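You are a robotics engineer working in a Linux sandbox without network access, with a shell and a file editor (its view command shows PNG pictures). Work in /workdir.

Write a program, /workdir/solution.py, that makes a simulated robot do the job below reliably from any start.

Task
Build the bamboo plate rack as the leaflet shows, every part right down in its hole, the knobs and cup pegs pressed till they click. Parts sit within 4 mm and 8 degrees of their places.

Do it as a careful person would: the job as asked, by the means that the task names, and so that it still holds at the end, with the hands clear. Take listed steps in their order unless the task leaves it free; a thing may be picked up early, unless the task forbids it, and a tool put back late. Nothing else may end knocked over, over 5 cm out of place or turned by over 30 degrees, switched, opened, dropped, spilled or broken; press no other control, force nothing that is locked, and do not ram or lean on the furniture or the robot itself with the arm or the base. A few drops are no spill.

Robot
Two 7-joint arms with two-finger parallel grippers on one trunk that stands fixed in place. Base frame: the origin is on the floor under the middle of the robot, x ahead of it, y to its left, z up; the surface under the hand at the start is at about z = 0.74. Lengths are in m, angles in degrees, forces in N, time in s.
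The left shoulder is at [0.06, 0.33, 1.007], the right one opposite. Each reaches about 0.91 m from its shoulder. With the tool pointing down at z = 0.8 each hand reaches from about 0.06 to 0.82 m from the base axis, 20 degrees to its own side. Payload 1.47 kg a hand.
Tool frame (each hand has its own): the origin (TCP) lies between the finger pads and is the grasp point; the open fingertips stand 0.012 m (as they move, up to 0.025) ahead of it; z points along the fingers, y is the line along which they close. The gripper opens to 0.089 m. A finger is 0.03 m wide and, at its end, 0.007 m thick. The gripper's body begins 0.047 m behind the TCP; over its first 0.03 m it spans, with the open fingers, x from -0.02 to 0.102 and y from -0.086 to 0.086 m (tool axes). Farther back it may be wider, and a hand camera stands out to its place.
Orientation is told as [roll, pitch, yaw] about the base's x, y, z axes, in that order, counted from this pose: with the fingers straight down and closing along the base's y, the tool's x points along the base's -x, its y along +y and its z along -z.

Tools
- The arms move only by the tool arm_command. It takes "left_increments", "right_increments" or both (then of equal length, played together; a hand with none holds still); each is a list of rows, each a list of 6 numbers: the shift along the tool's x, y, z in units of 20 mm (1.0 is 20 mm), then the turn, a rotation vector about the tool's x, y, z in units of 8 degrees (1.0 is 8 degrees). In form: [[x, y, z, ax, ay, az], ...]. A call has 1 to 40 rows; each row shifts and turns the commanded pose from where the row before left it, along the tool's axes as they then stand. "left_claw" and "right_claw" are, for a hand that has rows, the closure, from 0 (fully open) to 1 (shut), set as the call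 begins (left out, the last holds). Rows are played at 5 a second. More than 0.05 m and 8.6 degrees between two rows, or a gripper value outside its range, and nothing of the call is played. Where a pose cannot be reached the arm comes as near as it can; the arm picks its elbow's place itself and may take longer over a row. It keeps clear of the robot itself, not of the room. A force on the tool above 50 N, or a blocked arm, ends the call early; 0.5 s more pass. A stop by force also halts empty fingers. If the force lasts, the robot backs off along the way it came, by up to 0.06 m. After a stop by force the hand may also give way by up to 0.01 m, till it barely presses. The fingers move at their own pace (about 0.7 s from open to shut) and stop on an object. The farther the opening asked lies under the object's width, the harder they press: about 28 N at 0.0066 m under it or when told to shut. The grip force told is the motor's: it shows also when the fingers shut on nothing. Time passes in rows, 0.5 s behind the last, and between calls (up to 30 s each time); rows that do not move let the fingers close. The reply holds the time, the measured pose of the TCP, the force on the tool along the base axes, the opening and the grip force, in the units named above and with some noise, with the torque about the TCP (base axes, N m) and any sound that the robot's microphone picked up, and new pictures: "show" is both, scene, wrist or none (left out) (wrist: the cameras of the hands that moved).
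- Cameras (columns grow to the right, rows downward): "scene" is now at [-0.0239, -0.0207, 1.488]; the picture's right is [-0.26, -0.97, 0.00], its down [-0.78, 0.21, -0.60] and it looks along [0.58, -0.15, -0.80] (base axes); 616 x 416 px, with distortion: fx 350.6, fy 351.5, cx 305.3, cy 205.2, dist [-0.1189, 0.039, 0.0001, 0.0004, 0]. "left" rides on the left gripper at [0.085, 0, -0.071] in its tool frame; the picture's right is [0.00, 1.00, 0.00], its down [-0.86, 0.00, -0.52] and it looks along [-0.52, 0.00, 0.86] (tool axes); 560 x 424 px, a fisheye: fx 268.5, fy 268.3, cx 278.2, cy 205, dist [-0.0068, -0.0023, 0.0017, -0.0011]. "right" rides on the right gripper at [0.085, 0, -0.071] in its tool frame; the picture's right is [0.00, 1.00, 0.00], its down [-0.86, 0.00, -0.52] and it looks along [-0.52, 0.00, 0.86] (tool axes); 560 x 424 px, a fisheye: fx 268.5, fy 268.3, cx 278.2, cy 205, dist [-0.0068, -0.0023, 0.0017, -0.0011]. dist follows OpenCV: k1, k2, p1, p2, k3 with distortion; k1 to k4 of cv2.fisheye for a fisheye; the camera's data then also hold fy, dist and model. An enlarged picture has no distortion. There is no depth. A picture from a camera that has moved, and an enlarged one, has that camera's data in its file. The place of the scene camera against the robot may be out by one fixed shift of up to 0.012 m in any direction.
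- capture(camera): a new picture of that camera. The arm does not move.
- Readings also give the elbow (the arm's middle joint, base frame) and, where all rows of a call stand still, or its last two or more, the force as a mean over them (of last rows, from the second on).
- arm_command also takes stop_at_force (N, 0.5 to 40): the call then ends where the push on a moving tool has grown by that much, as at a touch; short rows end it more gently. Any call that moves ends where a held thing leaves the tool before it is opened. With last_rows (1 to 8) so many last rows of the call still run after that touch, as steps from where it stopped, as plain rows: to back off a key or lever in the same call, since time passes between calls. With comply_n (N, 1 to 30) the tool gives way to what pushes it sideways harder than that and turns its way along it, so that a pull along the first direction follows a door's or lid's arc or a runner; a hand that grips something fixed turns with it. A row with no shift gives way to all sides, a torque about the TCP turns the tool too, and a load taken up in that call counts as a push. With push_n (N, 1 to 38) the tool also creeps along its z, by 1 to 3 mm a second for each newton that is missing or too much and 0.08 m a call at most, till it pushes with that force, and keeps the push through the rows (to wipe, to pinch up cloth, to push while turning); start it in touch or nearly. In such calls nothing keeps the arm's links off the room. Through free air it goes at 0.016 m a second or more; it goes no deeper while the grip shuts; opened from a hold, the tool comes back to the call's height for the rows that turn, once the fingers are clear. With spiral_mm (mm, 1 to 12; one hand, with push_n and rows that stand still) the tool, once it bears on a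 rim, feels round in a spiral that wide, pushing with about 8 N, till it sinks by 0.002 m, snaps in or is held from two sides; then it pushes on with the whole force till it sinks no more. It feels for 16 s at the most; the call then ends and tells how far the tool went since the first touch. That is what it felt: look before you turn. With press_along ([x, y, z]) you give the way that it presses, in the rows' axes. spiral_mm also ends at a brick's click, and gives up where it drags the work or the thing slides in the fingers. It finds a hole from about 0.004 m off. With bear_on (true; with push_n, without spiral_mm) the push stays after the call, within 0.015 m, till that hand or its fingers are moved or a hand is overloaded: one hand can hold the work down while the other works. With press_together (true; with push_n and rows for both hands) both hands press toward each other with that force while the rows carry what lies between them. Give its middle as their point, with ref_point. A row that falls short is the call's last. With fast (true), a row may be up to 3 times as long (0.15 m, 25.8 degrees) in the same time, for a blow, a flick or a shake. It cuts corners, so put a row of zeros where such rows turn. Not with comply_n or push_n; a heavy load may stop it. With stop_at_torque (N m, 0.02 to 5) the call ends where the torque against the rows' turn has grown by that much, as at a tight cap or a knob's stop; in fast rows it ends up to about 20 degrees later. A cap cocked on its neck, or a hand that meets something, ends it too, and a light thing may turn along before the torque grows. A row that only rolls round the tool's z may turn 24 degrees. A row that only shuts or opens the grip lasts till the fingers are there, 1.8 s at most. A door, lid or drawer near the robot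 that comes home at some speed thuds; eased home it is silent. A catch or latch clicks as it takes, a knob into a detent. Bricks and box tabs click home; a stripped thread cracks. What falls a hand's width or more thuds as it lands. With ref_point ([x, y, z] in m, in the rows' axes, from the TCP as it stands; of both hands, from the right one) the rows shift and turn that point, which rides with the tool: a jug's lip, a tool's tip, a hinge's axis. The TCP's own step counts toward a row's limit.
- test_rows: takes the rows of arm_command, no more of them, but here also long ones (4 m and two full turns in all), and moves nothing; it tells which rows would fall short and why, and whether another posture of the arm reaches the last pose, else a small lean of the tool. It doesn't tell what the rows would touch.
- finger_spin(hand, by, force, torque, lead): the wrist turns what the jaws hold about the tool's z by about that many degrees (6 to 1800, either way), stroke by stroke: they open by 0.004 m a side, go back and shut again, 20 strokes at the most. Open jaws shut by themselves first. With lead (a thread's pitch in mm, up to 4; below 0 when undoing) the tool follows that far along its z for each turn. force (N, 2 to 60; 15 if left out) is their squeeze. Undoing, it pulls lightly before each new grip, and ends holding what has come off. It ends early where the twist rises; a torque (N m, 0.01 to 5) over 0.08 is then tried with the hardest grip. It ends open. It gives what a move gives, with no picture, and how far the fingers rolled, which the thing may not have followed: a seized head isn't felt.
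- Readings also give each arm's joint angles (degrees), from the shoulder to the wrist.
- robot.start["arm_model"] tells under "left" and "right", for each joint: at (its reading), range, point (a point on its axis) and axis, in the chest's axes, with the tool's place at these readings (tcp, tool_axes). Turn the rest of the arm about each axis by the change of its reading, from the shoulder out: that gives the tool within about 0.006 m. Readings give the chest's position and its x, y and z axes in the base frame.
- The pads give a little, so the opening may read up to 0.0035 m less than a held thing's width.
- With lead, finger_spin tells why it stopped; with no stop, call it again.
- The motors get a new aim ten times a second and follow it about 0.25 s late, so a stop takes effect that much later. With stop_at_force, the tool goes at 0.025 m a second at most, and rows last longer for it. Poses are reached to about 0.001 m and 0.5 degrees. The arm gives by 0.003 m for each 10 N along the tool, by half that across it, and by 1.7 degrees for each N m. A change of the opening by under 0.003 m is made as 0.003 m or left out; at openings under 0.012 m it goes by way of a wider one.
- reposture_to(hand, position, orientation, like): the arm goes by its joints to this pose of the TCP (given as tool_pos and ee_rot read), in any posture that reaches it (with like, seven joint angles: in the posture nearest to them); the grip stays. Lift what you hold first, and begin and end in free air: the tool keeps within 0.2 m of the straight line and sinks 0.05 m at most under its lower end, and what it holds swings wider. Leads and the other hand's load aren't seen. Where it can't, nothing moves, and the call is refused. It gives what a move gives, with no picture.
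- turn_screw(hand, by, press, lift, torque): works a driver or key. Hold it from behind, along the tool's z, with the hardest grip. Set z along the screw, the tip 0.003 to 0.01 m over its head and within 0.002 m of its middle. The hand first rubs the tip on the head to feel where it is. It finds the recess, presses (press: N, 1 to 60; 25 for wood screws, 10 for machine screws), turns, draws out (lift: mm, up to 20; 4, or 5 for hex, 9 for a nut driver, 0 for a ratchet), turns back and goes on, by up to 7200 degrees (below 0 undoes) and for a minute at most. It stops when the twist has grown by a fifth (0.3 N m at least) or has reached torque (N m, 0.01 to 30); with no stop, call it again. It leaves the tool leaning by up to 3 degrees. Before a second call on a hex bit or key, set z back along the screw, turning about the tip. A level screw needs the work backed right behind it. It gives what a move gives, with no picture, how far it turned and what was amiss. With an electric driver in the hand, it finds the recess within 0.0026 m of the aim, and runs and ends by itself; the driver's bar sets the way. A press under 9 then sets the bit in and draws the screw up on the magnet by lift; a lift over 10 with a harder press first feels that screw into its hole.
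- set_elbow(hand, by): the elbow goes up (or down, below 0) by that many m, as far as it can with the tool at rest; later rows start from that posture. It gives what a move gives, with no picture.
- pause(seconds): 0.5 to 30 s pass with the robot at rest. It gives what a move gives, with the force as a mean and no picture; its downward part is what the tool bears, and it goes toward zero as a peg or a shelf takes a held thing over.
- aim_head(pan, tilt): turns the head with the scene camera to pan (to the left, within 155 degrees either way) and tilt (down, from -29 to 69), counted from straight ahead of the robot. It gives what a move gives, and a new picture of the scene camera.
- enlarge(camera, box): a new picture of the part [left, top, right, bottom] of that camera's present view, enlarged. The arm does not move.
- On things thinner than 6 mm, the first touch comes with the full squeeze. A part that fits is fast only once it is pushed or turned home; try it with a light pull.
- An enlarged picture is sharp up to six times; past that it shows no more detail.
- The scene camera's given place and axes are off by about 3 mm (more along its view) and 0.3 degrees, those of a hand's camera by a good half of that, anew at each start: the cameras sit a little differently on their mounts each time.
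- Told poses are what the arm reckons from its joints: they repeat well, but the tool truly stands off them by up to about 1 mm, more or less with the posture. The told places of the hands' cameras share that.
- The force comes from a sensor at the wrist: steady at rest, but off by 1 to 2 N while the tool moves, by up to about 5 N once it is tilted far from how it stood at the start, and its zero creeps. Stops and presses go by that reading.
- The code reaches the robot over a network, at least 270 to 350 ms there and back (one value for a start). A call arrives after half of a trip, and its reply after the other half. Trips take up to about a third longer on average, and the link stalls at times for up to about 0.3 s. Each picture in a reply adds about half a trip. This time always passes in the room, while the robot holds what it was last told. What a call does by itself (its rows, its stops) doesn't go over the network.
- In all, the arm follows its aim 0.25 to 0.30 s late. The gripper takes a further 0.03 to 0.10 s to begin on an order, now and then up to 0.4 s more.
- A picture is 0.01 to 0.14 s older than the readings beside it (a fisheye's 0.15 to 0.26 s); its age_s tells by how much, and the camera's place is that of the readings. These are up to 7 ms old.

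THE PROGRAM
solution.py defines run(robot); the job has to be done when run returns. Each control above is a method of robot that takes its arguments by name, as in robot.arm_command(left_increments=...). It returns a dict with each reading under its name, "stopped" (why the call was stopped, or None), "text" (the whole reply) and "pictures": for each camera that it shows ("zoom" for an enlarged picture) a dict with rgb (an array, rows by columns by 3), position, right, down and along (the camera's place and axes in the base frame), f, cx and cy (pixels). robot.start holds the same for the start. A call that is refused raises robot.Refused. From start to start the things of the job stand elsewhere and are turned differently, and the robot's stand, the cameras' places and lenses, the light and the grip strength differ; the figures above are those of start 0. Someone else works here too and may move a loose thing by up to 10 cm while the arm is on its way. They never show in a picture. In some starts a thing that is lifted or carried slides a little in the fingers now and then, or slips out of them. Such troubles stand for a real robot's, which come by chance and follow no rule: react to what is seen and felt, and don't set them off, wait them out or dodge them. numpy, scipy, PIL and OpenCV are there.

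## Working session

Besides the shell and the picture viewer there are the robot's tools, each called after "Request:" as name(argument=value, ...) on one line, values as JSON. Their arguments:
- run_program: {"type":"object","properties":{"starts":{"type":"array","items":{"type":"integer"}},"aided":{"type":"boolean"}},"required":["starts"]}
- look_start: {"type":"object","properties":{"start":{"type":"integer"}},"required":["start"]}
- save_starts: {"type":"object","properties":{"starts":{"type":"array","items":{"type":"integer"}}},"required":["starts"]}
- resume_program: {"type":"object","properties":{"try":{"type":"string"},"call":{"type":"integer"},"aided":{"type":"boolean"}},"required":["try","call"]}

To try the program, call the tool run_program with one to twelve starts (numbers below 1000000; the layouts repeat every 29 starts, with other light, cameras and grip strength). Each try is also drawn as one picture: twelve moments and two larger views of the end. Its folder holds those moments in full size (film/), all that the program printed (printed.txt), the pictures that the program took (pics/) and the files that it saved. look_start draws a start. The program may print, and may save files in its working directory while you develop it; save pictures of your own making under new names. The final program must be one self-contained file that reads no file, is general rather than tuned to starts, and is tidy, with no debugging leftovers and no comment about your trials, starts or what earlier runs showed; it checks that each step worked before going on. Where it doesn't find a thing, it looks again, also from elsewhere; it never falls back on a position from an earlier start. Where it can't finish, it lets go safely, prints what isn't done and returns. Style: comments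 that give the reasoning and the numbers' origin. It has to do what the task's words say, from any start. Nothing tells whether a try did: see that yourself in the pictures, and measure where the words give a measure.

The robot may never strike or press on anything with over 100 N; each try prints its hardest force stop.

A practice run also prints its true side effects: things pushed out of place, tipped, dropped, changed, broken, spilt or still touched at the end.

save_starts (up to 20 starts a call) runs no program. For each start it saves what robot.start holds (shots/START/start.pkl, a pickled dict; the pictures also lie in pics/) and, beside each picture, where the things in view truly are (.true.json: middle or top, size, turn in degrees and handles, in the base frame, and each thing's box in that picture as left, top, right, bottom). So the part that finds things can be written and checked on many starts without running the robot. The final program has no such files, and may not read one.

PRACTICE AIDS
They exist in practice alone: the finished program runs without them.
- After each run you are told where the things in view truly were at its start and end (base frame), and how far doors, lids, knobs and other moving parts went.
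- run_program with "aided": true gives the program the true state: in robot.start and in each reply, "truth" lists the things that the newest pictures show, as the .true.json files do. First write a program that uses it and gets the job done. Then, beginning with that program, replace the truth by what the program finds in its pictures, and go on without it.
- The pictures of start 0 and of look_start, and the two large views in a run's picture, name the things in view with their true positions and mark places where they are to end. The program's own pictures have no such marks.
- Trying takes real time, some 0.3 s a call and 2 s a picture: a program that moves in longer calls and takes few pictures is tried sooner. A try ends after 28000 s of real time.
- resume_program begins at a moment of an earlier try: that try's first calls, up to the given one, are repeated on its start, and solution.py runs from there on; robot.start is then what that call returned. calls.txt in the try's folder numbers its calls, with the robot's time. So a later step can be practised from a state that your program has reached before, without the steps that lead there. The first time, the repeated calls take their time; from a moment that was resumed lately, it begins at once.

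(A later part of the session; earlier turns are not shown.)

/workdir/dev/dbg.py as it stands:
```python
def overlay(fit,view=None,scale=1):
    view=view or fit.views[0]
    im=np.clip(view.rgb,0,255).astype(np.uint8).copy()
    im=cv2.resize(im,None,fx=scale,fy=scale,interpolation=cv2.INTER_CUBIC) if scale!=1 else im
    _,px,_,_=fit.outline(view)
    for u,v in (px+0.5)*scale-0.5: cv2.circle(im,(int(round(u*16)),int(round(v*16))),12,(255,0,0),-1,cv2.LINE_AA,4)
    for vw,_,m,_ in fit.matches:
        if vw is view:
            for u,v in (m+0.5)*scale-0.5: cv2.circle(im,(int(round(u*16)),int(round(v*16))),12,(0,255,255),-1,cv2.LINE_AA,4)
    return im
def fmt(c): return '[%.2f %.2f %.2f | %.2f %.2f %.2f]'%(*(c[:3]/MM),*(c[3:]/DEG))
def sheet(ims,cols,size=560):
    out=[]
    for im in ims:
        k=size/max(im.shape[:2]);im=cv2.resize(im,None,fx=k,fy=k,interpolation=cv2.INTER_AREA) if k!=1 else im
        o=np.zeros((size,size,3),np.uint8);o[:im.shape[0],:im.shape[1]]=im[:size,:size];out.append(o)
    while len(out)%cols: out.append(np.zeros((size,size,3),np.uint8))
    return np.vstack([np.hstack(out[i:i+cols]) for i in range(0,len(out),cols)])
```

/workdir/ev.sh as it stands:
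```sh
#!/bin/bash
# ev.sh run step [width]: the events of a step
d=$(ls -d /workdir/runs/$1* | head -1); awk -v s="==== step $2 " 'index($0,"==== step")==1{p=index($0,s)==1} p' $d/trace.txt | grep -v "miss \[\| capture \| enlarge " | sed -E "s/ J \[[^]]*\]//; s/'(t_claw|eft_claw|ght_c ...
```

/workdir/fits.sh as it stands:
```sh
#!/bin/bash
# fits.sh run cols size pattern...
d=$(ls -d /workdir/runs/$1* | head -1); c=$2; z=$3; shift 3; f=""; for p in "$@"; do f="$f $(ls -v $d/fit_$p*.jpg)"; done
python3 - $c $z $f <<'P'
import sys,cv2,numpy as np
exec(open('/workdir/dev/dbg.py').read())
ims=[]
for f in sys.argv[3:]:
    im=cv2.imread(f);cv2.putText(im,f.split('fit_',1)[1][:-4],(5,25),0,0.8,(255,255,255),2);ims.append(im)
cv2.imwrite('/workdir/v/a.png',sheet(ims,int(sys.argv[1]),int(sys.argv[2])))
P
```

```bash
cd /workdir && ./ev.sh 038_start36 4 200 | head -70; d=$(ls -d runs/038_start36*); awk '/==== step 4 /{p=1} p' $d/trace.txt | grep " J \[" | tail -8 | cut -c1-220
```

```text
==== step 4 knob call 180
181 t=391.5 r n=1 [0.6548,-0.1291,0.962] [0.0,0.0,-18.8] F [-0.1,0.3,0.2] w 0.0 22.4 c1.0 
182 t=394.1 r n=0 [0.4218,-0.3545,0.9629] [-0.1,-30.0,-59.9] F [-0.1,0.3,0.6] w 0.0 22.7  
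183 t=396.5 r n=8 [0.4219,-0.3535,0.8057] [0.1,-30.2,-59.9] F [0.0,0.0,0.5] w 0.0421 0.1 c0.53 
    fit_184_28_sight knob [3.75 -2.87 -0.01 | -0.01 0.01 -0.00] sup 1.00 sw -0.01 n=254
185 t=398.2 r n=1 [0.4254,-0.3572,0.7977] [0.1,-30.2,-59.9] F [-0.1,0.3,0.3] w 0.0421 0.1 c0.53 
186 t=400.3 r n=6 [0.4258,-0.3574,0.7719] [0.2,-30.2,-60.0] F [-0.1,0.2,0.4] w 0.0421 0.0 at_force: 5,c0.53 
187 t=401.9 r n=3 [0.4255,-0.3562,0.7721] [0.0,-30.1,-59.9] F [0.2,0.5,0.7] w 0.0235 28.2 c1.0 
188 t=403.4 r n=3 [0.4259,-0.3565,0.7863] [-0.1,-30.1,-59.8] F [0.0,0.2,0.3] w 0.0235 28.4 c1.0 
189 t=405.8 r n=2 [0.4258,-0.3564,0.8458] [-0.1,-29.9,-59.8] F [0.1,0.1,0.2] w 0.0235 27.9 c1.0 
190 t=409.7 r n=0 [0.5258,-0.1412,0.9278] [2.8,20.4,172.7] F [-0.1,-0.2,0.0] w 0.0235 28.5  
191 t=413.5 r n=0 [0.6769,0.1701,0.9739] [-0.1,-29.7,56.3] F [-0.5,-0.1,0.3] w 0.0235 27.6  
192 t=415.0 r n=3 [0.677,0.1698,0.9739] [0.2,-30.1,56.1] F [-0.1,-0.2,0.2] w 0.0235 27.9 c1.0 
194 t=417.1 r n=3 [0.6763,0.1694,0.949] [0.2,-30.1,56.1] F [-0.3,-0.1,0.2] w 0.0235 27.9 c1.0 
    fit_195_29_hand0 knob [-0.50 0.01 -0.34 | -0.08 -0.10 0.05] sup 0.92 sw -0.07 n=154
      held change [-0.5  0.  -0.3] plain sup 0.92
    fit_195_30_aim_at_seat hole [-3.70 0.34 0.09 | -0.06 0.01 1.64] sup 0.86 sw -0.22 n=107
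196 t=420.6 r n=5 [0.6723,0.1702,0.9321] [-0.1,-29.8,57.8] F [-0.2,0.0,0.0] w 0.0235 27.5 c1.0 
197 t=424.6 r n=16 [0.673,0.1699,0.9155] [-0.3,-30.6,57.9] F [-0.2,0.1,1.8] w 0.0235 28.3 at_force: 9,c1.0 STOP 16 (right hand): 
    fit_198_31_hand3 knob [0.28 0.08 1.34 | 0.08 -7.30 -0.01] sup 0.93 sw 0.04 n=153
      held change [ 0.3  0.1 -0.3] plain sup 0.91
199 t=427.5 r n=3 [0.672,0.1698,0.9154] [0.0,-29.9,57.7] F [-0.3,-0.1,0.2] w 0.0343 0.1 c0.62 
200 t=429.8 r n=6 [0.6731,0.172,0.9492] [-0.1,-22.7,57.8] F [0.1,-0.2,0.3] w 0.0343 0.1 c0.62 
    fit_201_32_stands knob [-0.51 0.08 0.43 | 0.95 1.65 0.00] sup 0.88 sw -0.03 n=259
!!!! TROUBLE the right hand has no clear way
!!!! TROUBLE the right hand has no clear way
!!!! TROUBLE the right hand has no clear way
!!!! TROUBLE the right hand has no clear way
!!!! TROUBLE the right hand has no clear way
!!!! TROUBLE the right hand has no clear way
!!!! TROUBLE the right hand has no clear way
!!!! TROUBLE the right hand has no clear way
202 t=440.1 l n=3 [0.3601,0.4401,1.0799] [0.0,0.3,50.3] F [-0.4,0.2,0.1] w 0.0365 0.1 c0.59 
!!!! TROUBLE the right hand has no clear way
191 t=413.5 r n=0 [0.6769, 0.1701, 0.9739] [-0.1, -29.7, 56.3] F [-0.5, -0.1, 0.3] w 0.0235 27.6 {} J [37.5, 50.7, -1.2, 51.7, 13.5, 50.1, 154.5] 
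192 t=415.0 r n=3 [0.677, 0.1698, 0.9739] [0.2, -30.1, 56.1] F [-0.1, -0.2, 0.2] w 0.0235 27.9 {'ght_claw': 1.0} J [37.3, 50.3, -0.9, 52.6, 13.8, 49.3, 154.2] 
194 t=417.1 r n=3 [0.6763, 0.1694, 0.949] [0.2, -30.1, 56.1] F [-0.3, -0.1, 0.2] w 0.0235 27.9 {'ght_claw': 1.0} J [37.3, 50.3, -0.7, 56.5, 14.4, 45.4, 153.2] 
196 t=420.6 r n=5 [0.6723, 0.1702, 0.9321] [-0.1, -29.8, 57.8] F [-0.2, 0.0, 0.0] w 0.0235 27.5 {'ght_claw': 1.0} J [37.1, 50.4, 0.0, 58.9, 14.7, 43.4, 151.1] 
197 t=424.6 r n=16 [0.673, 0.1699, 0.9155] [-0.3, -30.6, 57.9] F [-0.2, 0.1, 1.8] w 0.0235 28.3 {'at_force': 9, 'ght_claw': 1.0} J [37.0, 50.7, 0.3, 61.5, 15.5, 39.8, 150.0] stopped in row 16 (right hand): 
199 t=427.5 r n=3 [0.672, 0.1698, 0.9154] [0.0, -29.9, 57.7] F [-0.3, -0.1, 0.2] w 0.0343 0.1 {'ght_claw': 0.62} J [37.2, 51.0, 0.1, 60.6, 15.2, 41.1, 150.4] 
200 t=429.8 r n=6 [0.6731, 0.172, 0.9492] [-0.1, -22.7, 57.8] F [0.1, -0.2, 0.3] w 0.0343 0.1 {'ght_claw': 0.62} J [38.0, 63.5, -2.6, 29.5, 11.1, 65.9, 156.9] 
202 t=440.1 l n=3 [0.3601, 0.4401, 1.0799] [0.0, 0.3, 50.3] F [-0.4, 0.2, 0.1] w 0.0365 0.1 {'eft_claw': 0.59} J [-21.2, -30.6, 0.7, 126.6, 0.5, 84.3, -150.3] 
```

```bash
cd /workdir && d=$(ls -d runs/038_start37*); grep -n "==== step\|TROUBLE" $d/trace.txt | head -30; cat $d/printed.txt | head -20
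```

```text
46:==== step 0 post call 36
73:==== step 1 post call 57
100:==== step 2 cup rail call 78
128:==== step 3 knob call 98
171:==== step 4 knob call 132
211:==== step 5 cup peg call 164
244:==== step 6 cup peg call 191
276:==== step 7 cup peg call 217
308:==== step 8 cup peg call 243
350:!!!! TROUBLE the cup peg isn't right down
357:!!!! TROUBLE the cup peg isn't where it was
385:!!!! TROUBLE no hand reaches both a cup peg and its seat
398:!!!! TROUBLE no hand reaches both a cup peg and its seat
411:!!!! TROUBLE no hand reaches both a cup peg and its seat
424:!!!! TROUBLE no hand reaches both a cup peg and its seat
437:!!!! TROUBLE no hand reaches both a cup peg and its seat
450:!!!! TROUBLE no hand reaches both a cup peg and its seat
  stands 0.24
Trying again: the cup peg isn't right down.
Trying again: the cup peg isn't where it was.
Trying again: no hand reaches both a cup peg and its seat.
Trying again: no hand reaches both a cup peg and its seat.
Trying again: no hand reaches both a cup peg and its seat.
Trying again: no hand reaches both a cup peg and its seat.
Trying again: no hand reaches both a cup peg and its seat.
Stopped: no hand reaches both a cup peg and its seat.
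Not fitted: cup peg, hoop, hoop, hoop, hoop, hoop, hoop, hoop, pot
slid peg[0,0,-7] push peg f peg90 f peg91 f peg108 f peg92 f peg92 f peg92 f peg90 t=819
```

```bash
cd /workdir && ./ev.sh 038_start37 8 170 | head -50; ./ev.sh 038_start37 7 170 | tail -18
```

```text
==== step 8 cup peg call 243
244 t=528.5 r n=1 [0.5759,-0.0311,1.0016] [0.2,-7.9,63.8] F [-0.5,0.1,-0.3] w 0.0235 0.0 c0.73 
245 t=534.7 r n=0 [0.5122,-0.2941,1.0021] [-0.1,-7.8,-53.9] F [-0.3,0.4,-0.5] w 0.0235 0.0  
246 t=537.0 r n=7 [0.5123,-0.2948,0.8641] [0.0,-7.9,-54.0] F [-0.4,0.6,0.1] w 0.0316 0.1 c0.64 
    fit_247_41_sight wood [0.77 0.16 0.03 | 0.04 -0.01 0.00] sup 1.00 sw -0.01 n=234
248 t=538.7 r n=1 [0.5129,-0.2947,0.8553] [0.0,-7.9,-54.0] F [-0.2,0.4,-0.1] w 0.0316 0.0 c0.64 
249 t=542.2 r n=13 [0.5138,-0.2954,0.795] [-0.1,-7.8,-54.0] F [-0.5,0.5,-0.2] w 0.0316 0.1 at_force: 5,c0.64 
250 t=543.9 r n=3 [0.514,-0.2945,0.7953] [-0.1,-7.9,-54.0] F [-0.5,0.4,-0.1] w 0.014 28.2 c1.0 
251 t=545.9 r n=5 [0.5132,-0.2943,0.8213] [0.0,-7.9,-54.0] F [-0.5,0.2,-0.3] w 0.014 27.7 c1.0 
252 t=547.3 r n=1 [0.5137,-0.2952,0.8406] [-0.1,-7.8,-54.0] F [-0.5,0.6,-0.2] w 0.014 28.0 c1.0 
253 t=550.9 r n=0 [0.4461,-0.2028,0.9037] [1.3,4.8,-176.4] F [-0.6,0.6,-0.2] w 0.014 27.4  
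254 t=554.3 r n=0 [0.5811,-0.0905,0.9729] [0.2,-8.1,64.0] F [-0.6,0.4,0.0] w 0.014 28.3  
255 t=555.8 r n=3 [0.581,-0.0906,0.9729] [0.2,-8.1,64.1] F [-0.4,0.2,0.0] w 0.014 28.0 c1.0 
257 t=557.9 r n=3 [0.5804,-0.0911,0.9478] [0.2,-8.1,64.1] F [-0.5,0.2,-0.1] w 0.014 27.8 c1.0 
    fit_258_42_hand5 wood [-0.51 0.33 -3.20 | -0.35 -4.58 0.04] sup 0.50 sw -0.16 n=101
      held change [-0.2  0.3  0. ] plain sup 0.33
    fit_258_43_aim_at_seat hole [-0.14 -0.04 -0.05 | -0.00 0.00 -0.00] sup 1.00 sw -0.15 n=52
259 t=561.1 r n=3 [0.582,-0.0905,0.9378] [-0.4,-3.3,64.0] F [-0.5,0.0,0.1] w 0.014 27.6 c1.0 
260 t=564.1 r n=18 [0.5811,-0.0891,0.9239] [-0.3,-3.6,64.0] F [-0.2,1.9,1.1] w 0.014 27.5 at_force: 9,c1.0 STOP 11 (right hand): 
261 t=565.6 r n=3 [0.5811,-0.0901,0.9239] [-0.4,-3.6,64.1] F [-0.6,3.2,3.9] w 0.014 28.0 c1.0 
262 t=567.2 r n=3 [0.5806,-0.0905,0.9239] [-0.5,-3.8,64.1] F [-0.4,3.8,6.1] w 0.014 28.5 c1.0 
263 t=568.9 r n=3 [0.581,-0.0901,0.9233] [-0.5,-3.9,63.7] F [-0.2,4.4,8.1] w 0.014 28.0 c1.0 
264 t=570.5 r n=3 [0.5808,-0.0899,0.9217] [-0.6,-3.6,63.9] F [-0.3,5.3,9.4] w 0.014 28.3 c1.0 
265 t=572.0 r n=3 [0.5804,-0.0898,0.9212] [-0.4,-3.3,64.1] F [0.0,6.0,10.9] w 0.014 28.1 c1.0 
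266 t=573.4 r n=3 [0.5806,-0.0934,0.9177] [-0.5,-3.1,63.9] F [-0.5,3.7,11.6] w 0.0135 27.6 c1.0 heard: pop,pop
267 t=574.9 r n=3 [0.5806,-0.0922,0.9171] [-0.5,-3.6,64.0] F [-0.6,2.1,13.3] w 0.0135 28.2 c1.0 
268 t=576.7 r n=4 [0.5813,-0.0907,0.9173] [-0.3,-3.4,64.0] F [-0.7,0.8,0.9] w 0.0135 27.8 c1.0 
    fit_269_44_hand2 wood [-0.12 -0.08 -1.39 | 0.22 -0.55 -0.01] sup 0.51 sw -0.04 n=33
      held change [ 0.  -0.  -7.4] plain sup 0.42
270 t=579.5 r n=3 [0.5813,-0.0905,0.9173] [-0.3,-3.4,64.0] F [-0.6,0.5,0.3] w 0.024 0.1 c0.73 heard: thud
271 t=582.2 r n=9 [0.5818,-0.0908,0.9873] [-0.1,-2.9,64.0] F [-0.6,0.2,0.1] w 0.024 0.1 c0.73 
    fit_272_45_stands wood [2.04 0.08 1.53 | 2.31 1.07 0.00] sup 0.24 sw 0.04 n=62
273 t=585.1 r n=3 [0.5802,-0.0926,1.0056] [0.0,-0.2,64.0] F [-0.5,0.2,0.2] w 0.0 22.6 c1.0 
274 t=586.7 r n=3 [0.5803,-0.0924,1.0058] [0.0,-0.2,64.0] F [-0.4,0.3,0.3] w 0.0 22.7 c1.0 
275 t=591.9 r n=21 [0.5807,-0.0923,0.9634] [0.0,-0.2,64.0] F [-0.4,0.2,0.1] w 0.0 22.7 at_force: 4,c1.0 
276 t=593.9 r n=5 [0.5802,-0.0922,0.9925] [0.0,-0.2,64.0] F [-0.4,0.3,-0.1] w 0.0 22.2 c1.0 
!!!! TROUBLE the cup peg isnt right down
277 t=598.3 r n=1 [0.5803,-0.0924,1.004] [0.0,-0.2,64.0] F [-0.4,0.4,0.1] w 0.0 22.6 c1.0 
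278 t=600.0 r n=0 [0.5801,-0.0924,1.0051] [0.0,-0.2,94.1] F [-0.6,-0.1,0.2] w 0.0 22.6  
279 t=601.5 r n=3 [0.5799,-0.0921,0.9861] [0.0,-0.2,93.9] F [-0.6,0.4,0.2] w 0.0321 0.1 c0.64 
    fit_280_46_sight wood [-0.36 5.33 0.07 | -0.01 0.00 -0.00] sup 0.17 sw 0.30 n=31
!!!! TROUBLE the cup peg isnt where it was
281 t=603.2 r n=1 [0.5804,-0.0925,1.0044] [0.0,-0.1,94.0] F [-0.7,0.4,0.0] w 0.0321 0.1 c0.64 
282 t=609.4 r n=0 [0.5327,-0.1136,1.0198] [0.1,-0.1,-5.3] F [-0.6,0.2,0.1] w 0.0321 0.0  
283 t=611.4 r n=3 [0.5332,-0.114,1.02] [0.1,-0.1,-5.4] F [-0.6,0.4,0.2] w 0.0888 0.0 c0.0 
285 t=614.7 r n=0 [0.5335,-0.1141,1.0203] [0.1,-0.2,-95.5] F [-0.4,-0.1,0.1] w 0.0888 0.0  
286 t=616.2 r n=3 [0.5334,-0.1142,1.0204] [0.1,-0.2,-95.5] F [-0.4,0.2,0.0] w 0.0888 0.1 c0.0 
288 t=619.6 r n=0 [0.5338,-0.1137,1.0202] [0.1,-0.1,174.7] F [-0.5,0.2,0.4] w 0.0888 0.1  
289 t=621.1 r n=3 [0.5337,-0.1136,1.0202] [0.1,-0.1,174.8] F [-0.2,0.0,0.3] w 0.0888 0.0 c0.0 
   fallen 14 [0.6349,0.023,0.7481] lean 90 c[66,82,81] s0.93
227 t=494.6 r n=0 [0.4599,-0.207,0.9278] [1.0,5.6,-175.9] F [-0.6,0.1,0.0] w 0.014 28.4  
228 t=498.2 r n=0 [0.5763,-0.03,0.9733] [0.0,-8.1,63.7] F [-0.4,0.2,-0.1] w 0.014 28.8  
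229 t=499.8 r n=3 [0.5762,-0.0301,0.9734] [0.0,-8.1,63.8] F [-0.3,0.3,-0.3] w 0.014 28.1 c1.0 
231 t=501.8 r n=3 [0.5758,-0.0296,0.9486] [0.0,-8.1,63.8] F [-0.6,0.4,0.0] w 0.014 28.3 c1.0 
    fit_232_38_hand0 wood [-0.13 0.16 -0.17 | 0.07 -0.02 -0.00] sup 0.76 sw -0.02 n=145
      held change [-0.1  0.2 -0.2] plain sup 0.76
    fit_232_39_aim_at_seat hole [-0.18 -0.16 0.01 | -0.01 0.00 0.01] sup 0.95 sw -0.18 n=125
233 t=504.9 r n=3 [0.5754,-0.0306,0.9382] [0.0,-8.1,63.8] F [-0.5,0.3,-0.2] w 0.014 28.8 c1.0 
234 t=508.3 r n=18 [0.5765,-0.0302,0.9239] [-0.3,-8.5,63.8] F [-0.7,0.2,0.4] w 0.014 27.5 at_force: 9,c1.0 STOP 13 (right hand): 
235 t=509.8 r n=3 [0.575,-0.031,0.9238] [0.3,-8.0,63.8] F [-0.3,0.9,2.8] w 0.014 28.0 c1.0 
236 t=511.3 r n=3 [0.5756,-0.0304,0.9239] [-0.1,-7.9,64.3] F [-0.6,0.8,5.9] w 0.014 27.7 c1.0 
237 t=512.8 r n=3 [0.5765,-0.0303,0.9237] [0.0,-8.1,63.8] F [-0.6,0.5,8.4] w 0.014 27.5 c1.0 
238 t=514.3 r n=3 [0.5757,-0.0306,0.9231] [-0.1,-8.3,63.8] F [-0.4,0.8,10.7] w 0.014 27.9 c1.0 
239 t=515.8 r n=3 [0.5752,-0.031,0.9191] [0.2,-7.6,63.8] F [0.9,1.9,7.7] w 0.014 27.6 c1.0 heard: snap
240 t=517.3 r n=3 [0.5757,-0.0308,0.9188] [0.2,-7.9,63.8] F [-0.5,0.7,0.6] w 0.014 27.7 c1.0 
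241 t=519.0 r n=3 [0.5757,-0.0308,0.9189] [0.2,-7.9,63.8] F [-0.5,0.2,-0.3] w 0.0235 0.0 c0.73 
242 t=521.7 r n=9 [0.5762,-0.0309,0.9886] [0.2,-7.9,63.8] F [-0.5,0.5,-0.2] w 0.0235 0.0 c0.73 
    fit_243_40_stands wood [-0.03 0.26 -0.38 | 0.34 0.13 -0.00] sup 0.79 sw -0.02 n=196
```

```bash
cd /workdir && ./fits.sh 038_start37 3 600 232 247 258 269 272; cp v/a.png v/b.png; d=$(ls -d runs/038_start37*); ls $d/pics | tr '\n' ' ' | cut -c1-2500; grep -n "^26[4-9] \|^270 " $d/calls.txt | cut -c1-300
```

```text
000_left.json 000_left.png 000_right.json 000_right.png 000_scene.json 000_scene.png 006_left.json 006_left.png 010_left.json 010_left.png 016_right.json 016_right.png 020_right.json 020_right.png 024_zoom.json 024_zoom.png 028_zoom.json 028_zoom.png 032_zoom.json 032_zoom.png 039_zoom.json 039_zoom.png 043_zoom.json 043_zoom.png 047_zoom.json 047_zoom.png 054_zoom.json 054_zoom.png 066_zoom.json 066_zoom.png 068_zoom.json 068_zoom.png 075_zoom.json 075_zoom.png 082_zoom.json 082_zoom.png 093_zoom.json 093_zoom.png 095_zoom.json 095_zoom.png 102_zoom.json 102_zoom.png 107_zoom.json 107_zoom.png 117_zoom.json 117_zoom.png 119_zoom.json 119_zoom.png 125_zoom.json 125_zoom.png 130_zoom.json 130_zoom.png 140_zoom.json 140_zoom.png 142_zoom.json 142_zoom.png 146_zoom.json 146_zoom.png 149_zoom.json 149_zoom.png 169_zoom.json 169_zoom.png 179_zoom.json 179_zoom.png 181_zoom.json 181_zoom.png 184_zoom.json 184_zoom.png 187_zoom.json 187_zoom.png 204_zoom.json 204_zoom.png 214_zoom.json 214_zoom.png 216_zoom.json 216_zoom.png 229_zoom.json 229_zoom.png 234_zoom.json 234_zoom.png 244_zoom.json 244_zoom.png 246_zoom.json 246_zoom.png 258_zoom.json 258_zoom.png 262_zoom.json 262_zoom.png 272_zoom.json 272_zoom.png 274_zoom.json 274_zoom.png 286_zoom.json 286_zoom.png 290_zoom.json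 290_zoom.png 300_zoom.json 300_zoom.png 302_zoom.json 302_zoom.png 314_zoom.json 314_zoom.png 317_zoom.json 317_zoom.png 326_zoom.json 326_zoom.png 330_zoom.json 330_zoom.png 333_zoom.json 333_zoom.png 336_zoom.json 336_zoom.png 342_zoom.json 342_zoom.png 345_zoom.json 345_zoom.png 348_zoom.json 348_zoom.png 352_zoom.json 352_zoom.png 355_zoom.json 355_zoom.png 358_zoom.json 358_zoom.png 361_zoom.json 361_zoom.png 365_zoom.json 365_zoom.png 368_zoom.json 368_zoom.png 371_zoom.json 371_zoom.png 374_zoom.json 374_zoom.png 377_zoom.json 377_zoom.png 381_zoom.json 381_zoom.png 384_zoom.json 384_zoom.png 387_zoom.json 387_zoom.png 390_zoom.json 390_zoom.png 393_zoom.json 393_zoom.png 397_zoom.json 397_zoom.png 
264:264 570.5 s arm_command
265:265 572.0 s arm_command
266:266 573.4 s arm_command
267:267 574.9 s arm_command
268:268 576.7 s arm_command
269:269 577.0 s enlarge
270:270 579.5 s arm_command
```

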